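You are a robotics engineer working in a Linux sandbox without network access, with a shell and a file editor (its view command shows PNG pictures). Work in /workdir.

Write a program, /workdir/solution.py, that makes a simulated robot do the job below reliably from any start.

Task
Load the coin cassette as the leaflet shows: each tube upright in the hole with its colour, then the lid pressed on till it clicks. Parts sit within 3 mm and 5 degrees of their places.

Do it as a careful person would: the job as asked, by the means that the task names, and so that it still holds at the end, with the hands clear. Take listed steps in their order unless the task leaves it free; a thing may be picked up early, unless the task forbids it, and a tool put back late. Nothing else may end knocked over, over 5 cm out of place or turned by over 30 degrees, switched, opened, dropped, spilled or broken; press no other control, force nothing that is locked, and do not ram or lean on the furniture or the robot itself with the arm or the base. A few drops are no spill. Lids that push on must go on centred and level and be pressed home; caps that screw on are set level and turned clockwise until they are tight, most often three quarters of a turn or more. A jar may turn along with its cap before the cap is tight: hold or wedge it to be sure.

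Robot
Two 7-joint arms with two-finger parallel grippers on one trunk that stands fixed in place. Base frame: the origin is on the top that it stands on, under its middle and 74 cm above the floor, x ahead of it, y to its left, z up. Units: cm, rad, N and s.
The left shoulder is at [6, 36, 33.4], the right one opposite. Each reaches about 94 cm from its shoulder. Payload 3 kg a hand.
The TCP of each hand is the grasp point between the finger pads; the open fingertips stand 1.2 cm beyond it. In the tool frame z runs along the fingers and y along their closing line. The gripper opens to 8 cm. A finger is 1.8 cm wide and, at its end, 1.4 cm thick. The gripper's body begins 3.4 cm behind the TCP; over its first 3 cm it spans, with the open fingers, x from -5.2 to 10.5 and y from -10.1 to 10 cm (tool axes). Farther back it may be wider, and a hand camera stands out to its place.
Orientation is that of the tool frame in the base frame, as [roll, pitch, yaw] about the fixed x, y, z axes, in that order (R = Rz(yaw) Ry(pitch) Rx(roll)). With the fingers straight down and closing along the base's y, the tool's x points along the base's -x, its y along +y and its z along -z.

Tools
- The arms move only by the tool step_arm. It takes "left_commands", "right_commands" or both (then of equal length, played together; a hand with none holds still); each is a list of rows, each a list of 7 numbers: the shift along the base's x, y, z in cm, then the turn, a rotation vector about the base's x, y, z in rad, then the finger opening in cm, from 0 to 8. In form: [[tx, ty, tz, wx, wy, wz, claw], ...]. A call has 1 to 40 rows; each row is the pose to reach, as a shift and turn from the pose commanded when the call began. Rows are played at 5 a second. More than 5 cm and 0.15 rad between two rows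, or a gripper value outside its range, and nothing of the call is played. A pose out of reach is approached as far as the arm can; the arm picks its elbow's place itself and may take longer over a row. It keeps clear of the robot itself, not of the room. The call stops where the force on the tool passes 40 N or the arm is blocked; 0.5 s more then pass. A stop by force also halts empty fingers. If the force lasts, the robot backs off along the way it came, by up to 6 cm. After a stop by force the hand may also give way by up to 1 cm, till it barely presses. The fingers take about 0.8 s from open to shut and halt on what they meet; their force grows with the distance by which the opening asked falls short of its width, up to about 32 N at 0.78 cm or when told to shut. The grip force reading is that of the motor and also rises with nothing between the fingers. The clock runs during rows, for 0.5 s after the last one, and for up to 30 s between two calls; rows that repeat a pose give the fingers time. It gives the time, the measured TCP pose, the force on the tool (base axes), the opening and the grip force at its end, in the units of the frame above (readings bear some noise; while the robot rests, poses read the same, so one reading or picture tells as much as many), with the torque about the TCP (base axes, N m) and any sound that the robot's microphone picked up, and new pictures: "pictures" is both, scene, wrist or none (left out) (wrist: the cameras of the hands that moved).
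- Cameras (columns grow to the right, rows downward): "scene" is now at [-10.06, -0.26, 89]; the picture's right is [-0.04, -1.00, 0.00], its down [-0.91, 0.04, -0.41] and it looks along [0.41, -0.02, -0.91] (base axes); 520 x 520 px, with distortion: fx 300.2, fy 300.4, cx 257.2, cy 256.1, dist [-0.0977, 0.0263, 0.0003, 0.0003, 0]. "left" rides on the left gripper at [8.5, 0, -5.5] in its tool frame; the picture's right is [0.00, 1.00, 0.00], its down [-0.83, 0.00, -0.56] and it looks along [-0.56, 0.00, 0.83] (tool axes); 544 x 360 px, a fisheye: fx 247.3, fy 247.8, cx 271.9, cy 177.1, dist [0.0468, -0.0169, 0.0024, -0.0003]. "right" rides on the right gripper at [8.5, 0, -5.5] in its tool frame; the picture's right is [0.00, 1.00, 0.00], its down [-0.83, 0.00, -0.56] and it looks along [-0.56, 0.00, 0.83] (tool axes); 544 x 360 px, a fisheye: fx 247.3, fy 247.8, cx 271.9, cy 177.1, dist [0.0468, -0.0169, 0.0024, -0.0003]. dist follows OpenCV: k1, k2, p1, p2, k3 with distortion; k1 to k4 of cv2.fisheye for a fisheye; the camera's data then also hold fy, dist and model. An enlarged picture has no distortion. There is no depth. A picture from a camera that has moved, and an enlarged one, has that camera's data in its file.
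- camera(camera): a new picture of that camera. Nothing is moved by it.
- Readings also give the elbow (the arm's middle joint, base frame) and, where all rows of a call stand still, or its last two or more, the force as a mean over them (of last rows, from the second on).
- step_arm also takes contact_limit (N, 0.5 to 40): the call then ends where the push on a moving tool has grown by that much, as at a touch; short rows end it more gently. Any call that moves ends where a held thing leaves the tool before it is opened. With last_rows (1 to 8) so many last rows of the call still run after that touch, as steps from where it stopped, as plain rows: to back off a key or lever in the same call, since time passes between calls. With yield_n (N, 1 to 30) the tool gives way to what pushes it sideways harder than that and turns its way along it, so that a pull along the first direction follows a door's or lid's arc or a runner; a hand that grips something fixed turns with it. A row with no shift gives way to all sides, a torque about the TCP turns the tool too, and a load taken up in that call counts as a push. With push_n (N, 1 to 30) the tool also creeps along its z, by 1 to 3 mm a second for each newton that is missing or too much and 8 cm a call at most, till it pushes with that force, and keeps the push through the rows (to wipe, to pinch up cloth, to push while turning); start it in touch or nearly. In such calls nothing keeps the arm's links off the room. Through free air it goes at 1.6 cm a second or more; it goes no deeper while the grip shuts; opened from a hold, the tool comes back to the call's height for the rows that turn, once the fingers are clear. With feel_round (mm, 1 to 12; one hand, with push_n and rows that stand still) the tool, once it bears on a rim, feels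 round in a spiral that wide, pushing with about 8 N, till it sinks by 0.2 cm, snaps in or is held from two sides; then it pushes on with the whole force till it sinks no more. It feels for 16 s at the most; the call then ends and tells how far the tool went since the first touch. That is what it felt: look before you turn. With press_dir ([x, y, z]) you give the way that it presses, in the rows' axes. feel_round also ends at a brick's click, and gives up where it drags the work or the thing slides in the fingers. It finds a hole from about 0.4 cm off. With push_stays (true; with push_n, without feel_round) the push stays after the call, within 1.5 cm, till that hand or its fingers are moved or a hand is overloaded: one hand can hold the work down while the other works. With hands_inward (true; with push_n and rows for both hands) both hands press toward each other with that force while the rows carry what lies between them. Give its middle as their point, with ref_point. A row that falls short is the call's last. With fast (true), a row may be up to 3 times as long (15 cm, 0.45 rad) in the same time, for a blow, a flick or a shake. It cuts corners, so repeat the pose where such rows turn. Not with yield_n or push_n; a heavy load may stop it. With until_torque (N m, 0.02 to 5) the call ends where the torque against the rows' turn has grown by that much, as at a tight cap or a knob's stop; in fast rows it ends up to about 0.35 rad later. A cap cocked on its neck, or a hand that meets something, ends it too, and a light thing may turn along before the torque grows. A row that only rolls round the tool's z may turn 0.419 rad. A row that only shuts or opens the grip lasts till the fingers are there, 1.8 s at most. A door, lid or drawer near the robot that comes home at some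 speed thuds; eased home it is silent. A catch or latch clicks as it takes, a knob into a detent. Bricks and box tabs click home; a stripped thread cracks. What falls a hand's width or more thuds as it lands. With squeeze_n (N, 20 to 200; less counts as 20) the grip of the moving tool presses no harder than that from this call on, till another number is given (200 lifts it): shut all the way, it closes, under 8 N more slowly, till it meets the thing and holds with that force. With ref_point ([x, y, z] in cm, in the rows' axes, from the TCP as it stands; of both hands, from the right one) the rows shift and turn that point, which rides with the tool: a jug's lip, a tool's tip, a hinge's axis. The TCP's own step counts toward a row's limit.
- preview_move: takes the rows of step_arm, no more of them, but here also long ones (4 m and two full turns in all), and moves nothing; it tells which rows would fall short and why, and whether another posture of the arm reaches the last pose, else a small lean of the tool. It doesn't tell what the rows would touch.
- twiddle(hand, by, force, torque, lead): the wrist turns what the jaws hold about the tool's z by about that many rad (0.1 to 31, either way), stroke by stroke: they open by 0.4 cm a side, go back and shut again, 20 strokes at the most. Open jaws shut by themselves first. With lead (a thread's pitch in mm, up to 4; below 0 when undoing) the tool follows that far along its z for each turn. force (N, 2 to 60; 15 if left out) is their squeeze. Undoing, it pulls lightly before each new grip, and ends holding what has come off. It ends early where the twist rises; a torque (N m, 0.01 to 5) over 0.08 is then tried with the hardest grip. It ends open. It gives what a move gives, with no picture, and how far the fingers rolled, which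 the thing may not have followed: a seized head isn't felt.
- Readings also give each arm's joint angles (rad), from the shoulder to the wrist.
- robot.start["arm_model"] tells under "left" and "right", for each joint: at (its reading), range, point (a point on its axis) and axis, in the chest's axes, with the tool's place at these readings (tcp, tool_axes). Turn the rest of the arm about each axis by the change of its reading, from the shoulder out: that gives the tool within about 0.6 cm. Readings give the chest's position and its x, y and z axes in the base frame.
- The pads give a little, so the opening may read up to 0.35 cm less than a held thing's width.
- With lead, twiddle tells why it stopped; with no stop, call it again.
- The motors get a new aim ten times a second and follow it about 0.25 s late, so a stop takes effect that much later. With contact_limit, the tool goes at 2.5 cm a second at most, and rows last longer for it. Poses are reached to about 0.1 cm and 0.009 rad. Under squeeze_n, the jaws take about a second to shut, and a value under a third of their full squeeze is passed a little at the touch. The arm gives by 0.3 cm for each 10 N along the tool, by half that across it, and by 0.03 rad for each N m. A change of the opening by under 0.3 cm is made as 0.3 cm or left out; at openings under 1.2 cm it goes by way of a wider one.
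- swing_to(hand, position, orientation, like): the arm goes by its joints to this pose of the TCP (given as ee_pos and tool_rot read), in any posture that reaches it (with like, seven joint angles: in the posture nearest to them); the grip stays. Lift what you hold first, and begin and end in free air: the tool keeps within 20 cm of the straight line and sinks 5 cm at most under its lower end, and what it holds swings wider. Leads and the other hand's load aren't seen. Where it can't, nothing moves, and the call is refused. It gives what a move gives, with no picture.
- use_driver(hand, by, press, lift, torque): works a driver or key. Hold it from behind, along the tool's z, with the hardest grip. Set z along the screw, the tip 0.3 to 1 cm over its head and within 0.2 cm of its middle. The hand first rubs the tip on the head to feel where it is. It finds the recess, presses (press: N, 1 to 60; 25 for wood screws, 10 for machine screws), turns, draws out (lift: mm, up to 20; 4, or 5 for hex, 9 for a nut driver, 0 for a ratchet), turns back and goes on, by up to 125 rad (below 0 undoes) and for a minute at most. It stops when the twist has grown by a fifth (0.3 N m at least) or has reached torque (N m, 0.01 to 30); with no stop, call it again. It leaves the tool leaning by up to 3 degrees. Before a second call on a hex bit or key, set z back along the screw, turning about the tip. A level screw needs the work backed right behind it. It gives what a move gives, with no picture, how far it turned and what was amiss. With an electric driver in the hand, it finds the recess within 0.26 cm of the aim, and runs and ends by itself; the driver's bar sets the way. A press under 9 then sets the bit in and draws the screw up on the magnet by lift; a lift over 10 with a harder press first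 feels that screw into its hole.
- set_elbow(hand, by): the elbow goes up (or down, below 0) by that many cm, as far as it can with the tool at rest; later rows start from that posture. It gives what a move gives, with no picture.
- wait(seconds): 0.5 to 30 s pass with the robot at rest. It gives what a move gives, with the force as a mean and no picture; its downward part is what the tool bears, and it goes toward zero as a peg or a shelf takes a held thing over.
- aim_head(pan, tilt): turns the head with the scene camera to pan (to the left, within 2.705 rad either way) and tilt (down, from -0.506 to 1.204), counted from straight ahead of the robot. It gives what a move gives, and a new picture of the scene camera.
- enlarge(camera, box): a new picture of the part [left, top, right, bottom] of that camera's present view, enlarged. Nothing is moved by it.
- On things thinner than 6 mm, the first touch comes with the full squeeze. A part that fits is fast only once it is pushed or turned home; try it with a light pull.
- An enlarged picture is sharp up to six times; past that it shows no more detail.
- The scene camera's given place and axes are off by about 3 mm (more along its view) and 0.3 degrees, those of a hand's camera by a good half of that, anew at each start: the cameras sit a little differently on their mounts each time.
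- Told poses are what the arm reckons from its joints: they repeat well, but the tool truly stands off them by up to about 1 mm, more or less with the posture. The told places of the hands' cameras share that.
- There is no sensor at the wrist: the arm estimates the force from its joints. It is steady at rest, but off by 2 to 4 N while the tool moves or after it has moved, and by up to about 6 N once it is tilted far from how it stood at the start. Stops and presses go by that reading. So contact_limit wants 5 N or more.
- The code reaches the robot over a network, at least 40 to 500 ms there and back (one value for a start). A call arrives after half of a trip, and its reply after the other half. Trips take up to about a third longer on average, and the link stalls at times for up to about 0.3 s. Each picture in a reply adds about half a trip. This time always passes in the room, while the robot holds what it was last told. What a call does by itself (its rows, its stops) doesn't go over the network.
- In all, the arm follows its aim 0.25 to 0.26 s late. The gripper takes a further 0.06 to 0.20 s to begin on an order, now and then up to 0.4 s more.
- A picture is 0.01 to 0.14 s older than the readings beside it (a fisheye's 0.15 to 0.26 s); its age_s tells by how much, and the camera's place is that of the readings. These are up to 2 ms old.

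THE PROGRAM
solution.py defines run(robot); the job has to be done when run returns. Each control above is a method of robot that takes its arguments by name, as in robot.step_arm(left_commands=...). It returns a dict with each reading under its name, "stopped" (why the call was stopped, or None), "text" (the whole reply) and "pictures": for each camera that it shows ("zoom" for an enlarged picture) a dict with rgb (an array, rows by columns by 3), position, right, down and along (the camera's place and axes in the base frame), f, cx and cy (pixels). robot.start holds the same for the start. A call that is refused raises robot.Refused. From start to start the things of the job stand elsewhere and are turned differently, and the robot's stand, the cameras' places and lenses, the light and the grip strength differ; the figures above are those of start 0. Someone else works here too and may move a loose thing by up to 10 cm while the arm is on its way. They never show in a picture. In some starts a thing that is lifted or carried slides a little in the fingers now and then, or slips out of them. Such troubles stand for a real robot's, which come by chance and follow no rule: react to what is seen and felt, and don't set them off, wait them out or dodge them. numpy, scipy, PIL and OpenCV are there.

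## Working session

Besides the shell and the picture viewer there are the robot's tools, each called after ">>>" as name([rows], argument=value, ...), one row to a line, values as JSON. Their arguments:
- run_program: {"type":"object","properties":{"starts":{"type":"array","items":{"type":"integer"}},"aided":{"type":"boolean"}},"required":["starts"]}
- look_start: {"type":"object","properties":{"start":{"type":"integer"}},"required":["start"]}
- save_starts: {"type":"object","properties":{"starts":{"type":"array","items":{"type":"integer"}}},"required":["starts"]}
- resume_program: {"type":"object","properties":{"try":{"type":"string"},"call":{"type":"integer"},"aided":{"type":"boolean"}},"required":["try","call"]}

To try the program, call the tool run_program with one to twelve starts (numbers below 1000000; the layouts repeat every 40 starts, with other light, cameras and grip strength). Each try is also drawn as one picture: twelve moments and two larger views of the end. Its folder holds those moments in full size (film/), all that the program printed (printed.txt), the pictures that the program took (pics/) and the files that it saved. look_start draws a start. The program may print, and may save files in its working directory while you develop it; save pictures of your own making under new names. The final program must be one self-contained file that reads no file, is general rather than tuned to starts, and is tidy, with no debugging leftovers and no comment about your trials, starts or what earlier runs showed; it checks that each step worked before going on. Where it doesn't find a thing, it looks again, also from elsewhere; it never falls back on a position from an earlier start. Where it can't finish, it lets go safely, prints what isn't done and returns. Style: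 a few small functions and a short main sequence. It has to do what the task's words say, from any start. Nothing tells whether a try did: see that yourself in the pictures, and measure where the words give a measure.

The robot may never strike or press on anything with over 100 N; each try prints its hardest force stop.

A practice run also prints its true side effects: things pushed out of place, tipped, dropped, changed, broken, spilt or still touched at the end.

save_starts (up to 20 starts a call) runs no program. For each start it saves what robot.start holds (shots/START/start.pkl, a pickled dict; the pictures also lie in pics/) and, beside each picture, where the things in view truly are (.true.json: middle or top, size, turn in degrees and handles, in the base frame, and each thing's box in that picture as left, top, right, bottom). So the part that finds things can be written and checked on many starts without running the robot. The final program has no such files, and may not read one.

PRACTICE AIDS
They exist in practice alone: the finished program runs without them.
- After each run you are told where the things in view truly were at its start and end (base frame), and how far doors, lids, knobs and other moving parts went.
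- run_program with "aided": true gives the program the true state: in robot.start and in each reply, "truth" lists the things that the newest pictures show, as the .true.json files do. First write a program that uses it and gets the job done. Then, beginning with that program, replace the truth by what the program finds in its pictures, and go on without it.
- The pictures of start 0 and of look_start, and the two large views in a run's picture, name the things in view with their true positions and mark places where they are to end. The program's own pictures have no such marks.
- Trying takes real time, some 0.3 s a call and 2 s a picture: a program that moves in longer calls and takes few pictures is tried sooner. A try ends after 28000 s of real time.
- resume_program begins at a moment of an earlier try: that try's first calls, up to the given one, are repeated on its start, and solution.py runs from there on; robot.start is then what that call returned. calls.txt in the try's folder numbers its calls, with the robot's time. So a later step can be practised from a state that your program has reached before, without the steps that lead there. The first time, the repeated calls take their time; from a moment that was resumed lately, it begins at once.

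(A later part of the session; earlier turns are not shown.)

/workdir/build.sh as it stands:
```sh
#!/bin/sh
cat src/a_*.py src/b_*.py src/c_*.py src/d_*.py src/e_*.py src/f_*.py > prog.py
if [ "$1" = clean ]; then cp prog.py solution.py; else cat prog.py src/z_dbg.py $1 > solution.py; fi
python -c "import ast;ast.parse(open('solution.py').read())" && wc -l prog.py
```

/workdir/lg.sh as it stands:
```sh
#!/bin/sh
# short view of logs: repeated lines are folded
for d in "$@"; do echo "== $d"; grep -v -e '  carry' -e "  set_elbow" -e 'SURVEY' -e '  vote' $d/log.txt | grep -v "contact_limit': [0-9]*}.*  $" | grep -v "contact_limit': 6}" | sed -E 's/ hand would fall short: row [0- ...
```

View /workdir/runs/054_start290/film.png

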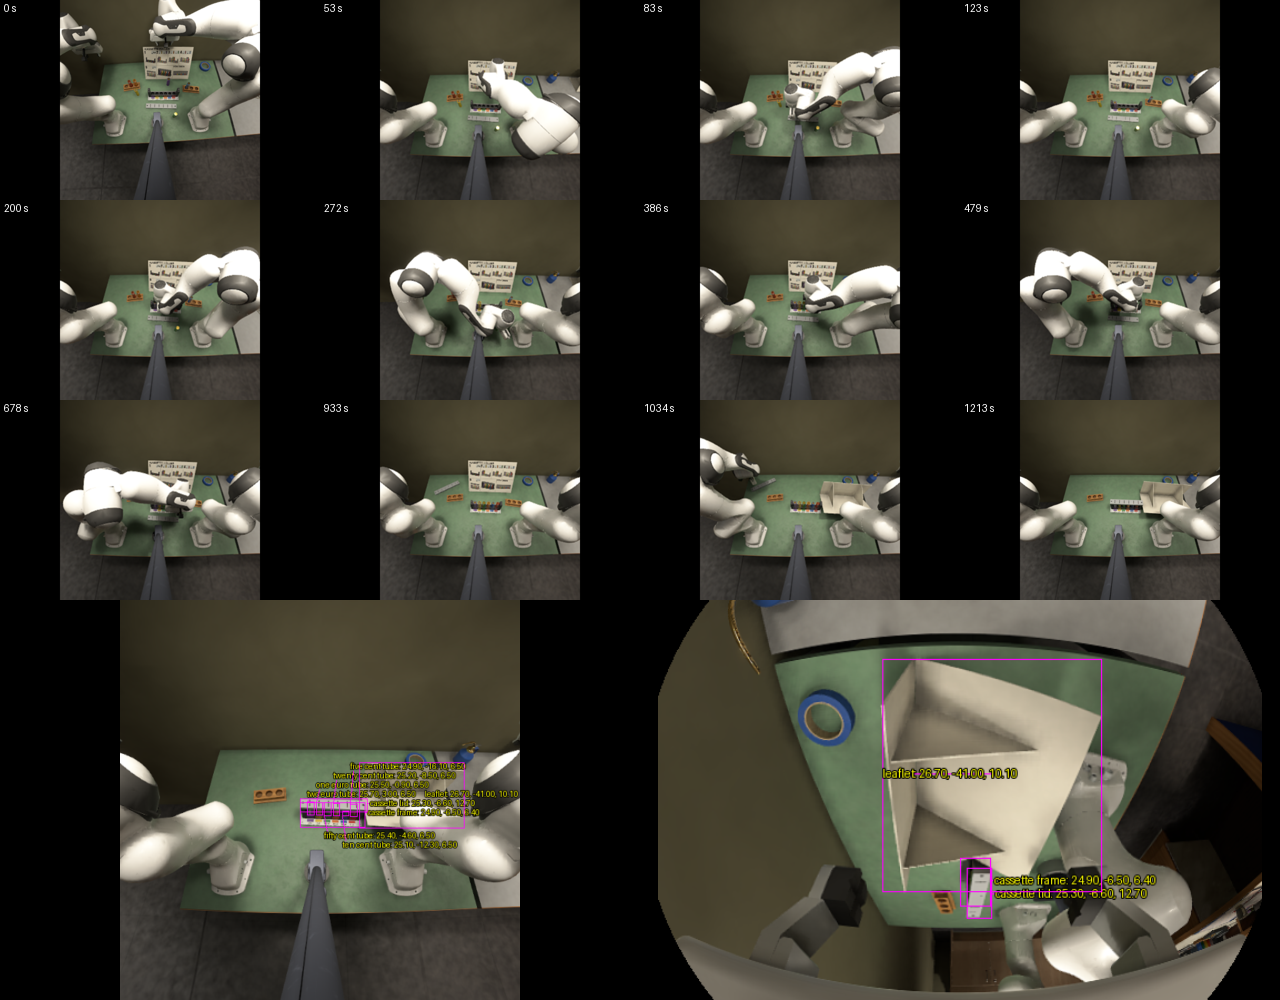

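```bash
cd /workdir && W=230 ./lg.sh runs/054_start290 | tail -90
```

```text
== runs/054_start290
[17] PLAN purple right grip [ 0. 0. -3.05 0. 0. 0. ] top 15 SEAT 
[30] fit frame [25.403, -6.08, 0.0, 0.0, 0.0, 4.67] -> [24.63, -6.818, 0.024, -0.001, -0.001, 4.668] q [0.28, 0.28, 0.72, 0.28, 0.72, 0.72, 0.39, 0.28, 0.28, 0.28] col 0.44
[45] swing_to right 0 [-3.69, -48.0, 62.2] [-2.8, 0.5, 2.0, 2.1, -0.3, 1.5, -2.2] 
[46] swing_to right 0 [9.49, -43.5, 65.01] [-2.7, 0.0, 1.6, 1.9, 0.1, 1.4, -2.5] 
[47] swing_to right 0 [11.9, -39.5, 65.3] [-2.0, -0.1, 1.0, 2.0, 0.1, 1.4, -2.5] 
[48] swing_to right 0 [9.4, -33.31, 65.8] [-1.5, -0.3, 0.5, 2.2, 0.1, 1.4, -2.5] 
[49] swing_to right 0 [1.1, -30.7, 65.3] [-0.9, -0.5, -0.1, 2.3, 0.1, 1.4, -2.5] 
[57] PLAN yellow right grip [ 0. 0. -3.05 0. 0. 0. ] top 15 SEAT 
[72] fit frame [25.343, -5.943, 0.0, 0.0, 0.0, 4.676] -> [24.671, -6.801, 0.033, -0.002, -0.0, 4.67] q [0.29, 0.45, 0.71, 0.45, 0.45, 0.71, 0.45, 0.28, 0.28, 0.28] col 0.47
[94] PLAN green left grip [ 0. 0. -3.05 0. 0. 0. ] top 15 SEAT 
[123] swing_to left 0 [-3.8, 48.29, 61.98] [-2.8, 0.5, 1.9, 2.1, -0.3, 1.5, -2.2] 
[124] swing_to left 0 [9.51, 43.51, 65.0] [-2.7, 0.0, 1.6, 1.9, 0.1, 1.4, -2.5] 
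[125] swing_to left 0 [11.78, 39.48, 65.3] [-2.0, -0.1, 1.0, 2.0, 0.1, 1.4, -2.5] 
[126] swing_to left 0 [9.42, 33.31, 65.81] [-1.4, -0.3, 0.5, 2.2, 0.1, 1.4, -2.5] 
[127] swing_to left 0 [1.21, 30.8, 65.31] [-0.9, -0.5, -0.0, 2.3, 0.1, 1.4, -2.5] 
[135] PLAN orange right grip [ 0. 0. -3.05 0. 0. 0. ] top 15 SEAT 
[148] fit frame [25.329, -6.068, 0.0, 0.0, 0.0, 4.677] -> [24.755, -6.752, 0.08, 0.005, -0.001, 4.669] q [0.48, 0.64, 0.64, 0.48, 0.64, 0.64, 0.49, 0.35, 0.36, 0.35] col 0.62
[169] PLAN blue left grip [ 0. 0. -3.05 0. 0. 0. ] top 18 SEAT 
[233] PLAN red right grip [-0.79 0. -2.95 0. 0.26 0. ] top 16 SEAT 
[260] swing_to right 0 [-3.7, -47.99, 62.19] [-2.8, 0.5, 2.0, 2.1, -0.3, 1.5, -2.2] 
[261] swing_to right 0 [9.6, -43.42, 65.02] [-2.7, 0.0, 1.6, 1.9, 0.1, 1.4, -2.5] 
[262] swing_to right 0 [13.41, -38.38, 65.11] [-2.2, -0.2, 1.1, 2.0, 0.1, 1.4, -2.5] 
[263] swing_to right 0 [9.21, -33.2, 65.8] [-1.4, -0.3, 0.4, 2.2, 0.1, 1.4, -2.5] 
[264] swing_to right 0 [1.21, -30.69, 65.3] [-0.9, -0.5, -0.0, 2.3, 0.1, 1.4, -2.5] 
[277] PLAN lid left grip [ -3.27 -10.88 -1.27 0. 0.5 1.49] top 14 DRAG [11.99 3.05 4.64]
[286] step left {'push_n': 8, 'press_dir': [0, 0, -1]} [12.61, -15.04, 3.11] F [-1.5, 2.1, 8.8] w 0.0 
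[287] step left {'push_n': 8, 'press_dir': [0, 0, -1]} [9.47, -8.4, 3.11] F [2.6, -0.9, 8.2] w 0.0 
[295] swing_to left 0 [-3.69, 48.08, 62.09] [-2.8, 0.5, 2.0, 2.1, -0.3, 1.5, -2.2] 
[296] swing_to left 0 [10.09, 43.2, 65.01] [-2.7, -0.0, 1.6, 1.9, 0.1, 1.4, -2.5] 
[297] swing_to left 0 [12.22, 39.1, 65.3] [-2.0, -0.1, 1.0, 2.0, 0.1, 1.4, -2.5] 
[298] swing_to left 0 [9.41, 32.88, 65.71] [-1.5, -0.3, 0.5, 2.2, 0.1, 1.4, -2.5] 
[299] swing_to left 0 [1.2, 30.69, 65.29] [-0.9, -0.5, -0.0, 2.3, 0.1, 1.4, -2.5] 
[309] PLAN lid right grip [-0.49 0. -0.86 0. 0.52 0. ] top 15 STAND [48. 33. 2.09]
[340] PLAN lid left grip [ 0. 0. -0.7 0. 0. 0. ] top 19 SEAT 
[349] step left {} [48.1, 32.78, 10.32] F [2.7, -0.4, -0.3] w 1.22 the held thing left the tool
[349] RETRY the held thing left the tool
[374] PLAN lid left grip [ 0. 0. -0.7 0. 0. 0. ] top 19 SEAT 
[388] fit lid [0.0, 0.0, -0.7, 0.0, 0.0, 0.0] -> [0.2, -0.099, -1.726, 0.0, -0.023, 0.0] q [0.39, 0.39, 0.36, 0.37, 0.41, 0.4] col 0.29
[398] RETRY lid: not where it was expected
[398] fit lid [0.2, -0.099, -1.726, 0.0, -0.023, 0.0] -> [0.317, -0.233, -2.495, 0.0, -0.03, -0.002] q [0.33, 0.33, 0.33, 0.33, 0.34, 0.31] col 0.22
[431] PLAN lid left grip [ 0. 0. -0.7 0. 0. 0. ] top 19 SEAT 
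[444] fit lid [0.0, 0.0, -0.7, 0.0, 0.0, 0.0] -> [-0.019, 0.079, -1.032, -0.0, 0.009, -0.001] q [0.51, 0.61, 0.51, 0.51, 0.42, 0.4] col 0.33
[449] step left {'contact_limit': 22} [25.32, -6.74, 13.37] F [-1.5, 0.2, 2.2] w 4.15 the force on the tool changed by as much as was asked; the snap
[469] END
```

```bash
cd /workdir && awk -F'[][ ]' '$2>=336 && $2<=432' runs/054_start290/log.txt | cut -c1-420; sed -n 340,385p runs/054_start290/calls.txt | cut -c1-160
```

```text
[336 958s] SURVEY 4 leaflet 3.75 (42.9,-11.5,0.0 p0 y-2); frame 3.53 (25.3,-6.2,0.0 p0 y268); tape 1.48 (56.2,-53.2,0.0 p0 y0); stand 1 2.74 (35.9,23.1,0.0 p0 y96); stand 2 2.39 (30.3,-32.7,0.0 p0 y81); red inf (25.3,-15.7,6.5 p0 y268); blue inf (25.4,-11.9,6.5 p0 y268); orange inf (25.6,-8.1,6.5 p0 y268); green inf (25.8,-4.3,6.5 p0 y268); yellow inf (25.9,-0.5,6.5 p0 y268); purple inf (26.1,3.3,6.5 p0 y268); lid 1.
[340 970s] PLAN lid left there [30.   66.   42.    0.    0.15  1.57] [48.13 33.08 18.    0.    0.    2.1 ] [48.13 33.08 14.    0.    0.    2.1 ] grip [ 0.   0.  -0.7  0.   0.   0. ] top 19 SEAT 
[340 970s]   carry [48.13 33.08 15.    0.    0.    2.1 ] [32.    8.   18.9   0.    0.    1.82] [39.16 -6.77 18.9   0.    0.    1.53] [39.16 -6.77 18.9   0.    0.    1.53]
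[343 980s]   fit lid [48.134, 33.084, 0.8, 0.0, 0.0, 2.101] -> [48.098, 32.729, 0.467, 0.0, 0.0, 2.099] q [0.87, 0.87, 0.87, 0.87, 0.87, 0.87, 0.87, 0.87, 0.87, 0.87] col 0.80
[346 988s]   step left {'contact_limit': 8} [48.1, 32.77, 1.48] F [1.2, -0.9, 0.1] w 6.55  
[349 993s]   step left {} [48.1, 32.78, 10.32] F [2.7, -0.4, -0.3] w 1.22 stopped in row 6 (left hand): the held thing left the tool; the commanded pose is now the  
[349 993s] RETRY stopped in row 6 (left hand): the held thing left the tool; the commanded pose is now the measured one
[370 1073s] SURVEY 8 leaflet 8.02 (42.7,-11.5,0.0 p0 y-2); frame 6.45 (25.3,-6.3,0.0 p0 y268); tape 1.55 (56.2,-53.2,0.0 p0 y0); stand 1 5.52 (35.9,23.0,0.0 p0 y277); stand 2 4.30 (30.2,-33.5,0.0 p0 y82); red inf (25.3,-15.8,6.5 p0 y268); blue inf (25.4,-12.0,6.5 p0 y268); orange inf (25.6,-8.2,6.5 p0 y268); green inf (25.7,-4.4,6.5 p0 y268); yellow inf (25.9,-0.6,6.5 p0 y268); purple inf (26.1,3.2,6.5 p0 y268); lid 
[374 1088s] PLAN lid left there [30.   66.   42.    0.    0.15  1.57] [47.25 32.3  18.    0.    0.    2.09] [47.25 32.3  14.    0.    0.    2.09] grip [ 0.   0.  -0.7  0.   0.   0. ] top 19 SEAT 
[374 1088s]   carry [47.25 32.3  12.    0.    0.    2.09] [32.    8.   18.9   0.    0.    1.81] [39.15 -6.87 18.9   0.    0.    1.53] [39.15 -6.87 18.9   0.    0.    1.53]
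[377 1097s]   fit lid [47.254, 32.303, 0.8, 0.0, 0.0, 2.089] -> [47.279, 32.198, 0.473, 0.0, 0.0, 2.096] q [0.86, 0.86, 0.86, 0.86, 0.86, 0.86, 0.86, 0.86, 0.86, 0.86] col 0.80
[380 1104s]   step left {'contact_limit': 8} [47.27, 32.2, 1.49] F [-0.2, 0.2, -0.8] w 6.6  
[386 1121s]   step left {'contact_limit': 15} [39.15, -6.89, 18.86] F [2.8, -0.8, -1.2] w 4.17  
[387 1129s]   fit cassette [25.26, -6.28, 0.0, 0.0, 0.0, 4.67] -> [24.896, -6.719, -0.439, 0.001, 0.001, 4.669] q [0.61, 0.62, 0.61, 0.49, 0.62, 0.62, 0.49, 0.6, 0.6, 0.46] col 1.64
[388 1141s]   fit lid [0.0, 0.0, -0.7, 0.0, 0.0, 0.0] -> [0.2, -0.099, -1.726, 0.0, -0.023, 0.0] q [0.39, 0.39, 0.36, 0.37, 0.41, 0.4] col 0.29
[392 1158s]   step left {'contact_limit': 8} [25.13, -6.93, 13.9] F [0.7, 0.7, 3.4] w 4.17  
[393 1164s]   step left {'contact_limit': 22} [25.17, -6.93, 13.63] F [1.1, -0.3, -2.6] w 4.15 stopped in row 15 (left hand): the force on the tool changed by as much as was asked; the  
[394 1169s]   step left {'contact_limit': 32} [25.2, -6.93, 13.61] F [2.9, 0.8, 2.5] w 4.15 stopped in row 15 (left hand): the force on the tool changed by as much as was asked; the  
[397 1181s]   fit cassette [24.896, -6.719, -0.439, 0.001, 0.001, 4.669] -> [24.832, -6.691, -0.513, 0.002, 0.001, 4.671] q [0.68, 0.68, 0.68, 0.68, 0.68, 0.68, 0.67, 0.68, 0.68, 0.68] col 1.69
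[398 1189s] RETRY lid: not where it was expected
[398 1189s]   fit lid [0.2, -0.099, -1.726, 0.0, -0.023, 0.0] -> [0.317, -0.233, -2.495, 0.0, -0.03, -0.002] q [0.33, 0.33, 0.33, 0.33, 0.34, 0.31] col 0.22
[402 1204s]   step left {'contact_limit': 15} [47.9, 41.81, 8.54] F [-0.1, 0.7, -0.2] w 4.15  
[404 1211s]   step left {'contact_limit': 6} [47.92, 41.85, 2.06] F [1.4, -0.4, -1.2] w 4.15  
[427 1279s] SURVEY 8 leaflet 2.46 (19.5,-24.5,0.0 p0 y281); frame 5.85 (25.3,-5.9,0.0 p0 y268); tape 2.70 (55.9,-53.1,0.0 p0 y0); stand 1 5.87 (35.9,23.0,0.0 p0 y277); stand 2 0.58 (11.2,66.1,0.0 p0 y102); red inf (25.4,-15.4,6.5 p0 y268); blue inf (25.5,-11.6,6.5 p0 y268); orange inf (25.6,-7.8,6.5 p0 y268); green inf (25.8,-4.0,6.5 p0 y268); yellow inf (25.9,-0.2,6.5 p0 y268); purple inf (26.0,3.6,6.5 p0 y268); lid
[431 1300s] PLAN lid left there [30.   66.   42.    0.    0.15  1.57] [50.94 36.39 18.    0.    0.    2.08] [50.94 36.39 14.    0.    0.    2.08] grip [ 0.   0.  -0.7  0.   0.   0. ] top 19 SEAT 
[431 1300s]   carry [50.94 36.39  8.    0.    0.    2.08] [39.2  -6.42 18.9   0.    0.    1.53] [39.2  -6.42 18.9   0.    0.    1.53]
340 839.5 s preview_move
341 843.4 s step_arm
342 845.4 s step_arm
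343 845.8 s enlarge
344 850.9 s preview_move
345 852.7 s step_arm
346 858.8 s step_arm
347 860.8 s step_arm
348 861.6 s preview_move
349 863.5 s step_arm
350 865.7 s step_arm
351 867.6 s step_arm
352 868.1 s preview_move
353 870.1 s step_arm
354 874.0 s step_arm
355 875.8 s step_arm
356 877.5 s step_arm
357 878.0 s enlarge
358 878.7 s enlarge
359 879.4 s enlarge
360 880.1 s enlarge
361 884.3 s step_arm
362 884.7 s camera
363 887.7 s step_arm
364 888.2 s camera
365 891.4 s step_arm
366 895.1 s step_arm
367 895.6 s camera
368 898.6 s step_arm
369 899.0 s camera
370 902.2 s step_arm
371 932.7 s preview_move
372 933.2 s preview_move
373 933.7 s preview_move
374 934.4 s preview_move
375 938.4 s step_arm
376 940.3 s step_arm
377 940.8 s enlarge
378 945.8 s preview_move
379 947.6 s step_arm
380 953.7 s step_arm
381 955.7 s step_arm
382 956.3 s preview_move
383 958.9 s step_arm
384 963.0 s step_arm
385 966.0 s step_arm
```

```bash
cd /workdir && cat src/d_scene.py; ls runs/054_start290/pics | tail -40
```

```text
# ---------------------------------------------------------------- the table

UP = pose_at(z=1)
ROBOT = {'pole': pose_at(), 'base 1': pose_at(6, 36), 'base 2': pose_at(6, -36)}
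# Name, turns to try and least score. The leaflet shows pictures of the frame, so it claims its place first.
FIXTURES = ('leaflet', 24, .8), ('frame', 36, 1), ('tape', 1, .6), ('stand 1', 24, .8), ('stand 2', 24, .8)


def coin_vote(view, name, pose):
    """Above 0 where a tube's label, which is next to its coin, shows at its z end."""
    r, eye = TUBES[name], to_local(pose, view.eye)
    angles = np.arctan2(eye[1], eye[0]) + np.linspace(-1.25, 1.25, 14)
    bands = [[(r * np.cos(a), r * np.sin(a), z) for a in angles] for z in (-4.6, -4.35, -4.1, -2, 0, 2, 4.1, 4.35, 4.6)]
    tints = view.sample(view.tint, to_base(pose, np.array(bands)))
    own = np.median(tints[3:6], (0, 1))
    coloured = (tints @ own / (own @ own + .01)).clip(0, 1).mean(1)
    return coloured[:3].mean() - coloured[6:].mean()


class Scene:
    """The poses of the things that a set of views shows. Those named as loaded were felt to go home."""

    def __init__(self, views, loaded, thorough):
        self.views, self.loaded, self.thorough = views, loaded, thorough
        self.things, self.scores, self.seated, self.bare = {}, {}, [], partial(bare, views)
        for name, turns, least in FIXTURES:
            self.keep(name, *search(views, name.split()[0], self.things, turns=turns), least)
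        if 'frame' not in self.things:
            return
        patches = {name: to_base(self.things['frame'], PATCH + (x, 0, 0)) for name, x in HOLES.items()}
        self.plain_views = [view.ignoring(patches) for view in views]
        # The coins make red look partly orange, and orange partly yellow, so red claims its place first.
        for name in [*reversed(TUBES), 'lid']:
            self.keep(name, *self.find(name), .8 if name == 'lid' else .5)
        mat = TABLE[self.bare(TABLE[None])[0]]
        self.things.update(ROBOT, table=pose_at(), wall=pose_at(np.percentile(mat[:, 0], 99) + 1))

    def keep(self, name, pose, score, least):
        if score > least:
            self.things[name], self.scores[name] = pose, score

    def is_plain(self):
        """Whether all that matters was seen clearly."""
        return all(self.scores.get(name, 0) > .85 for name in ('frame', 'leaflet', 'stand 2', *SEATS))

    def having(self, name, pose):
        """The scene as it will be with one thing moved."""
        scene = copy(self)
        scene.things = {**self.things, name: pose}
        return scene

    def find_at_rest(self, name):
        """The best pose of a thing on the mat or in a hole, and its score."""
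        look = self.plain_views, name, self.things
        if name == 'lid':
            return search(*look, .8, 0, 36)
        holes = [hole for thing in HOLES_IN if thing in self.things for hole in to_base(self.things[thing], HOLES_IN[thing])]
        in_hole = partial(free_likeness, self.plain_views, name, without(self.things, *HOLES_IN))
        return best_of([search(*look, HALF, 0, 1), search(*look, TUBES[name], np.pi / 2)]
                       + [climb(in_hole, pose_at(*hole), pose_at(.2, .2), 6) for hole in holes])

    def find_askew(self, name):
        """The best pose of a thing that leans or lies on another, and its score less a handicap."""
        rests = grid((3, 6, 9, 13), (0, .4) if name == 'lid' else (.3, .9, 1.5))
        pose, score = best_of(
            search(self.plain_views, name, self.things, *rest, play=pose_at(z=1, pitch=.15)) for rest in rests)
        return pose, score - .1 * len(self.views)

    def is_seated(self, name, elsewhere):
        """Whether a thing is in its seat, where it is partly hidden, given its best score anywhere."""
        seen = likeness(self.views, name, seat_of(name, self.things['frame'])[None])[0] / len(self.views)
        elsewhere /= len(self.views)
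        if name == 'lid':
            return name in self.loaded and seen > elsewhere - .3
        if name in self.loaded:
            return 'lid' in self.loaded or seen > 0 or elsewhere < .2
        return seen > max(.05, elsewhere - .15)

    def find(self, name):
        """The pose of a tube or the lid, and its score."""
        pose, score = self.find_at_rest(name)
        if self.is_seated(name, score):
            self.seated.append(name)
            return seat_of(name, self.things['frame']), np.inf
        if self.thorough and score < .4 * len(self.views):
            pose, score = best_of([(pose, score), self.find_askew(name)])
        if name in TUBES and abs(pose[4]) > 1 and sum(coin_vote(view, name, pose) for view in self.views) < 0:
            pose = flipped(pose)
        return pose, score


def survey(robot, arms, head, loaded, thorough):
    """Look over the table from the head and the resting hands, and from more places if that leaves a doubt."""
    views = [enlarged(robot, 'scene', head, grid((-2, 62), (-10 * arm.sign, 54 * arm.sign), 0)) for arm in arms]
    views += [arm.look_at(grid((2, 58), (40 * arm.sign, -5 * arm.sign), 0)) for arm in arms]
    if not thorough and (scene := Scene(views, loaded, False)).is_plain():
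        return scene
    for arm in arms:
        for lookout in (pose_at(4, -38 * arm.sign), pose_at(10, -20 * arm.sign, pitch=.5)):
            arm.move(arm.rest + lookout + pose_at(*CHANCE.random(2) * (6, -6 * arm.sign)))
            views.append(View(robot.camera(camera=arm.side)['pictures'][arm.side]))
        arm.move(arm.rest)
    scene = Scene(views, loaded, True)
    if 'frame' not in scene.things:
        raise Retry('frame: not to be seen')
    return scene
446_zoom.json
446_zoom.png
463_zoom.json
463_zoom.png
464_zoom.json
464_zoom.png
465_zoom.json
465_zoom.png
466_zoom.json
466_zoom.png
468_left.json
468_left.png
470_left.json
470_left.png
473_right.json
473_right.png
475_right.json
475_right.png
484_zoom.json
484_zoom.png
493_zoom.json
493_zoom.png
494_zoom.json
494_zoom.png
507_zoom.json
507_zoom.png
508_zoom.json
508_zoom.png
509_zoom.json
509_zoom.png
510_zoom.json
510_zoom.png
512_left.json
512_left.png
514_left.json
514_left.png
517_right.json
517_right.png
519_right.json
519_right.png
```

```bash
cd /workdir && sed -n 385,412p runs/054_start290/calls.txt | tr '\n' ';'; ls runs/054_start290/pics/*.png | sed 's/.*\///' | tail -32 | tr '\n' ' '; python - <<'E'
from PIL import Image
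import glob
fs=sorted(glob.glob('/workdir/runs/054_start290/pics/*.png'))
fs=[f for f in fs if 420<=int(f.split('/')[-1][:3])<=464]
W=Image.new('RGB',(1600,900))
for i,f in enumerate(fs[:12]):
    im=Image.open(f); im.thumbnail((530,440)); W.paste(im,(i%3*533,i//3*300)) if False else W.paste(im.resize((int(im.width*min(530/im.width,298/im.height)),int(im.height*min(530/im.width,298/im.height)))),(i%3*533,i//3*300)); print(f)
W.save('/tmp/c.png')
E
```

```text
385 966.0 s step_arm;386 967.1 s step_arm;387 967.6 s enlarge;388 975.0 s enlarge;389 979.0 s step_arm;390 981.8 s step_arm;391 983.5 s step_arm;392 988.7 s step_arm;393 992.6 s step_arm;394 996.5 s step_arm;395 998.6 s step_arm;396 1001.4 s step_arm;397 1001.8 s enlarge;398 1008.4 s enlarge;399 1012.8 s preview_move;400 1015.7 s step_arm;401 1020.7 s step_arm;402 1021.8 s step_arm;403 1023.8 s step_arm;404 1028.3 s step_arm;405 1030.2 s step_arm;406 1032.4 s step_arm;407 1034.0 s step_arm;408 1035.7 s step_arm;409 1036.2 s preview_move;410 1038.1 s step_arm;411 1041.7 s step_arm;412 1043.4 s step_arm;402_zoom.png 403_zoom.png 404_zoom.png 405_zoom.png 408_left.png 410_left.png 413_right.png 415_right.png 424_zoom.png 434_zoom.png 435_zoom.png 445_zoom.png 446_zoom.png 463_zoom.png 464_zoom.png 465_zoom.png 466_zoom.png 468_left.png 470_left.png 473_right.png 475_right.png 484_zoom.png 493_zoom.png 494_zoom.png 507_zoom.png 508_zoom.png 509_zoom.png 510_zoom.png 512_left.png 514_left.png 517_right.png 519_right.png /workdir/runs/054_start290/pics/424_zoom.png
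/workdir/runs/054_start290/pics/434_zoom.png
/workdir/runs/054_start290/pics/435_zoom.png
/workdir/runs/054_start290/pics/445_zoom.png
/workdir/runs/054_start290/pics/446_zoom.png
/workdir/runs/054_start290/pics/463_zoom.png
/workdir/runs/054_start290/pics/464_zoom.png
```

View /tmp/c.png

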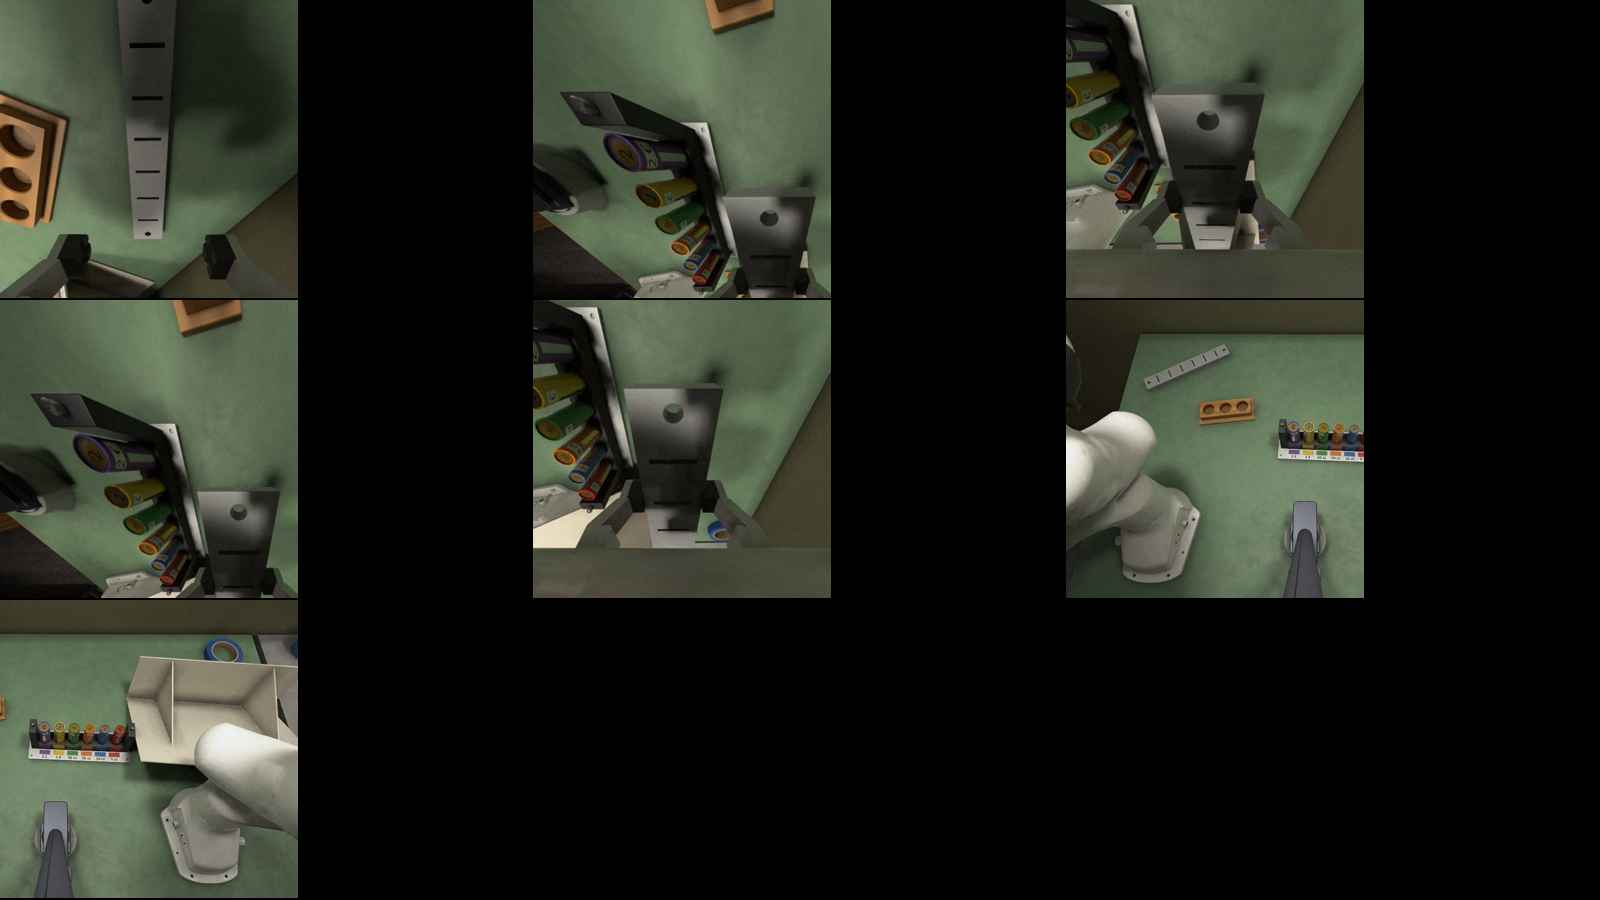

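```bash
cd /workdir && cat > /tmp/x.py <<'E'

def run(robot):
    s = robot.start; print(s['left_ee_pos'], s['left_tool_rot'], s['left_joint angles'], s['left_elbow'], s['text'][:600])
    robot.enlarge(camera='scene', box=[100,110,400,330]); robot.camera(camera='right'); robot.camera(camera='left')
E
./build.sh /tmp/x.py
```

```text
1252 prog.py
```

>>> resume_program(try="054_start290", call=384)

```text
start 290: the program ran to its end; ended at 965 s after 3 calls; force stops 0; side effects: cassette lid is still touched; picture: runs/055_start290/film.png
truly, at the start (base frame, cm): cassette frame middle [24.9, -6.5, 6.4], turned -92.0 degrees; two euro tube middle [36.4, -11.8, 5.3], turned -3.0 degrees; one euro tube middle [27.3, 16.9, 5.3], turned -165.0 degrees; fifty cent tube middle [5.2, -14.6, 5.3], turned 72.0 degrees; twenty cent tube middle [36.3, 18.2, 6.0], turned -55.0 degrees; ten cent tube middle [30.9, -28.7, 6.0], turned -108.0 degrees; five cent tube middle [35.7, 23.0, 6.0], turned -66.0 degrees; cassette lid middle [14.8, -4.1, 0.8], turned -94.0 degrees; leaflet middle [51.9, -11.8, 13.3], turned -92.0 degrees; tube stand middle [35.7, 23.0, 1.4], turned -83.0 degrees
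truly, at the end (base frame, cm): cassette frame middle [24.9, -6.5, 6.4], turned -92.0 degrees; two euro tube middle [25.7, 3.0, 6.5], turned 84.0 degrees; one euro tube middle [25.5, -0.9, 6.5], turned 49.0 degrees; fifty cent tube middle [25.4, -4.6, 6.5], turned 43.0 degrees; twenty cent tube middle [25.2, -8.5, 6.5], turned -69.0 degrees; ten cent tube middle [25.1, -12.3, 6.5], turned -17.0 degrees; five cent tube middle [24.9, -16.1, 6.5], turned -81.0 degrees; cassette lid middle [33.6, 2.2, 17.8], turned 105.0 degrees; tube stand middle [35.7, 23.0, 1.4], turned -83.0 degrees; leaflet middle [39.8, -23.2, 15.6], turned -74.0 degrees
[32.02, 8.0, 18.89] [-3.138, 0.0, 1.811] [-0.216, -0.49, 1.126, 2.724, 0.667, 0.763, -0.988] [-3.9, 26.2, 62.99] t: 963.0
left_ee_pos: [32.02, 8.0, 18.89]
left_tool_rot: [-3.138, 0.0, 1.811]
left_force: [1.3, 0.8, -2.0]
left_torque: [-0.03, -0.06, 0.0]
left_width: 4.17
left_grip_force: 31.1
left_joint angles: [-0.216, -0.49, 1.126, 2.724, 0.667, 0.763, -0.988]
left_elbow: [-3.9, 26.2, 62.99]
right_ee_pos: [29.93, -66.06, 41.91]
right_tool_rot: [3.138, 0.157, -1.576]
right_force: [0.5, 1.0, -0.3]
right_torque: [-0.06, 0.28, 0.07]
right_width: 7.96
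right_grip_force: 0.0
right_joint angles: [-0.62, -0.489, -0.269, 2.299, -0.024, 1.438, -2.412]
right_elbow: [-1.59, -33.19, 65.0]
left joints allow a turn abou
```

View /workdir/runs/055_start290/film.png

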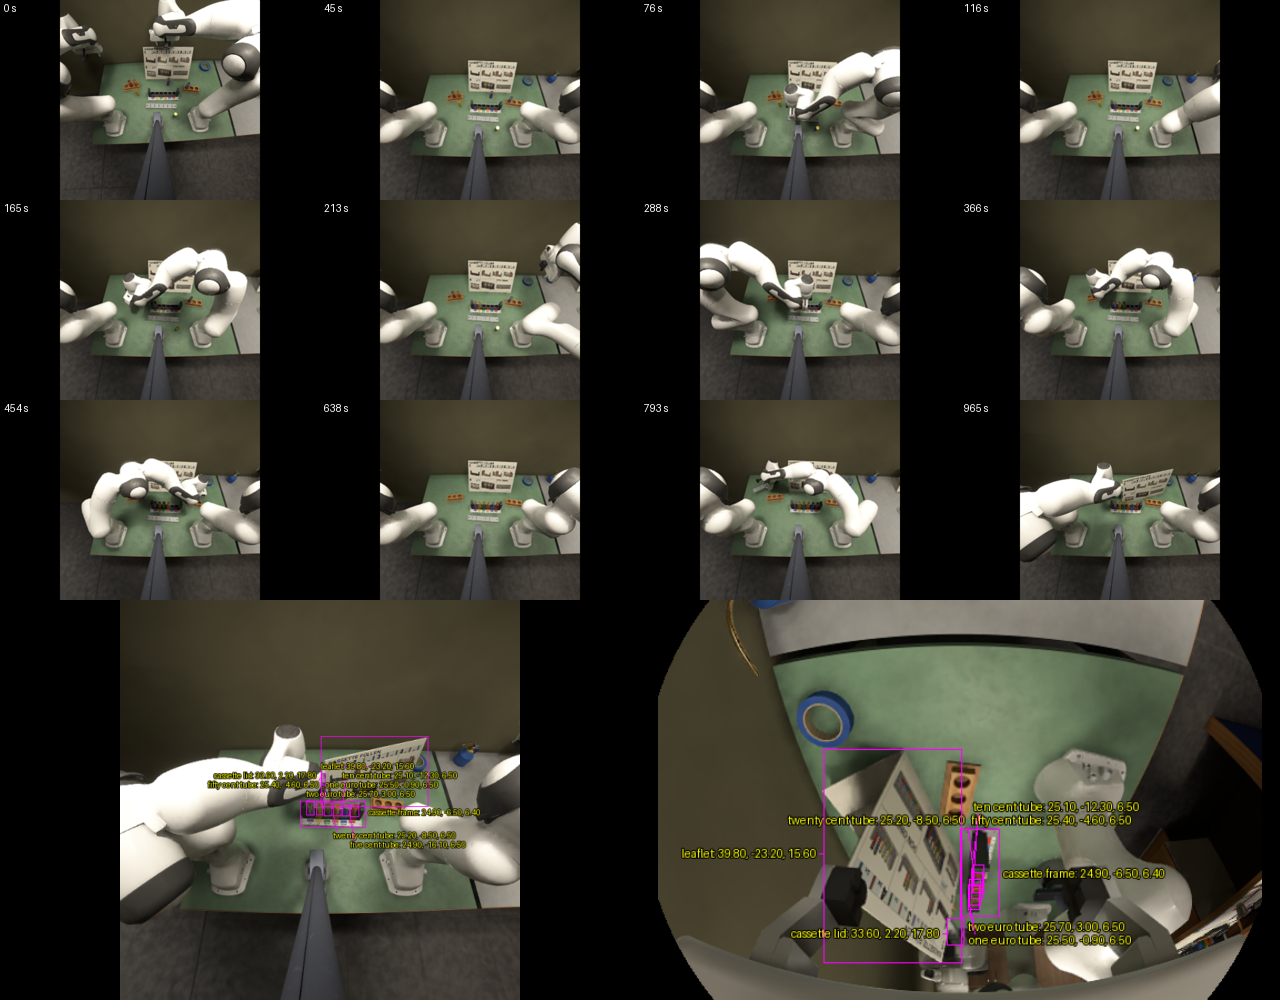

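>>> resume_program(try="054_start290", call=383)

```text
start 290: the program ran to its end; ended at 961 s after 3 calls; force stops 0; side effects: cassette lid is still touched; picture: runs/056_start290/film.png
truly, at the start (base frame, cm): cassette frame middle [24.9, -6.5, 6.4], turned -92.0 degrees; two euro tube middle [36.4, -11.8, 5.3], turned -3.0 degrees; one euro tube middle [27.3, 16.9, 5.3], turned -165.0 degrees; fifty cent tube middle [5.2, -14.6, 5.3], turned 72.0 degrees; twenty cent tube middle [36.3, 18.2, 6.0], turned -55.0 degrees; ten cent tube middle [30.9, -28.7, 6.0], turned -108.0 degrees; five cent tube middle [35.7, 23.0, 6.0], turned -66.0 degrees; cassette lid middle [14.8, -4.1, 0.8], turned -94.0 degrees; leaflet middle [51.9, -11.8, 13.3], turned -92.0 degrees; tube stand middle [35.7, 23.0, 1.4], turned -83.0 degrees
truly, at the end (base frame, cm): cassette frame middle [24.9, -6.5, 6.4], turned -92.0 degrees; two euro tube middle [25.7, 3.0, 6.5], turned 84.0 degrees; one euro tube middle [25.5, -0.9, 6.5], turned 49.0 degrees; fifty cent tube middle [25.4, -4.6, 6.5], turned 43.0 degrees; twenty cent tube middle [25.2, -8.5, 6.5], turned -69.0 degrees; ten cent tube middle [25.1, -12.3, 6.5], turned -17.0 degrees; five cent tube middle [24.9, -16.1, 6.5], turned -81.0 degrees; cassette lid middle [50.4, 27.1, 11.3], turned 121.0 degrees; tube stand middle [35.7, 23.0, 1.4], turned -83.0 degrees; leaflet middle [51.9, -11.8, 13.3], turned -92.0 degrees
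[47.23, 32.22, 12.0] [3.141, 0.001, 2.099] [-0.913, 0.084, 0.97, 2.683, -0.168, 0.415, -0.833] [15.8, 37.6, 64.49] t: 958.9
left_ee_pos: [47.23, 32.22, 12.0]
left_tool_rot: [3.141, 0.001, 2.099]
left_force: [0.2, 0.6, -0.6]
left_torque: [-0.2, -0.02, -0.08]
left_width: 4.17
left_grip_force: 31.0
left_joint angles: [-0.913, 0.084, 0.97, 2.683, -0.168, 0.415, -0.833]
left_elbow: [15.8, 37.6, 64.49]
right_ee_pos: [29.93, -66.06, 41.91]
right_tool_rot: [3.138, 0.157, -1.576]
right_force: [0.4, 0.8, -0.2]
right_torque: [-0.08, 0.22, 0.07]
right_width: 7.96
right_grip_force: 0.0
right_joint angles: [-0.62, -0.489, -0.269, 2.299, -0.024, 1.438, -2.412]
right_elbow: [-1.59, -33.19, 65.0]
left joints allow a turn a
```

>>> resume_program(try="054_start290", call=378)

```text
start 290: the program ran to its end; ended at 948 s after 3 calls; force stops 0; side effects: none; picture: runs/057_start290/film.png
truly, at the start (base frame, cm): cassette frame middle [24.9, -6.5, 6.4], turned -92.0 degrees; two euro tube middle [36.4, -11.8, 5.3], turned -3.0 degrees; one euro tube middle [27.3, 16.9, 5.3], turned -165.0 degrees; fifty cent tube middle [5.2, -14.6, 5.3], turned 72.0 degrees; twenty cent tube middle [36.3, 18.2, 6.0], turned -55.0 degrees; ten cent tube middle [30.9, -28.7, 6.0], turned -108.0 degrees; five cent tube middle [35.7, 23.0, 6.0], turned -66.0 degrees; cassette lid middle [14.8, -4.1, 0.8], turned -94.0 degrees; leaflet middle [51.9, -11.8, 13.3], turned -92.0 degrees; tube stand middle [35.7, 23.0, 1.4], turned -83.0 degrees
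truly, at the end (base frame, cm): cassette frame middle [24.9, -6.5, 6.4], turned -92.0 degrees; two euro tube middle [25.7, 3.0, 6.5], turned 84.0 degrees; one euro tube middle [25.5, -0.9, 6.5], turned 49.0 degrees; fifty cent tube middle [25.4, -4.6, 6.5], turned 43.0 degrees; twenty cent tube middle [25.2, -8.5, 6.5], turned -69.0 degrees; ten cent tube middle [25.1, -12.3, 6.5], turned -17.0 degrees; five cent tube middle [24.9, -16.1, 6.5], turned -81.0 degrees; cassette lid middle [47.2, 32.4, 0.8], turned 120.0 degrees; tube stand middle [35.7, 23.0, 1.4], turned -83.0 degrees; leaflet middle [51.9, -11.8, 13.3], turned -92.0 degrees
[47.22, 32.25, 14.01] [3.141, 0.003, 2.091] [-0.88, -0.03, 0.981, 2.686, 0.059, 0.471, -1.005] [13.6, 34.5, 65.09] every row is in reach
```

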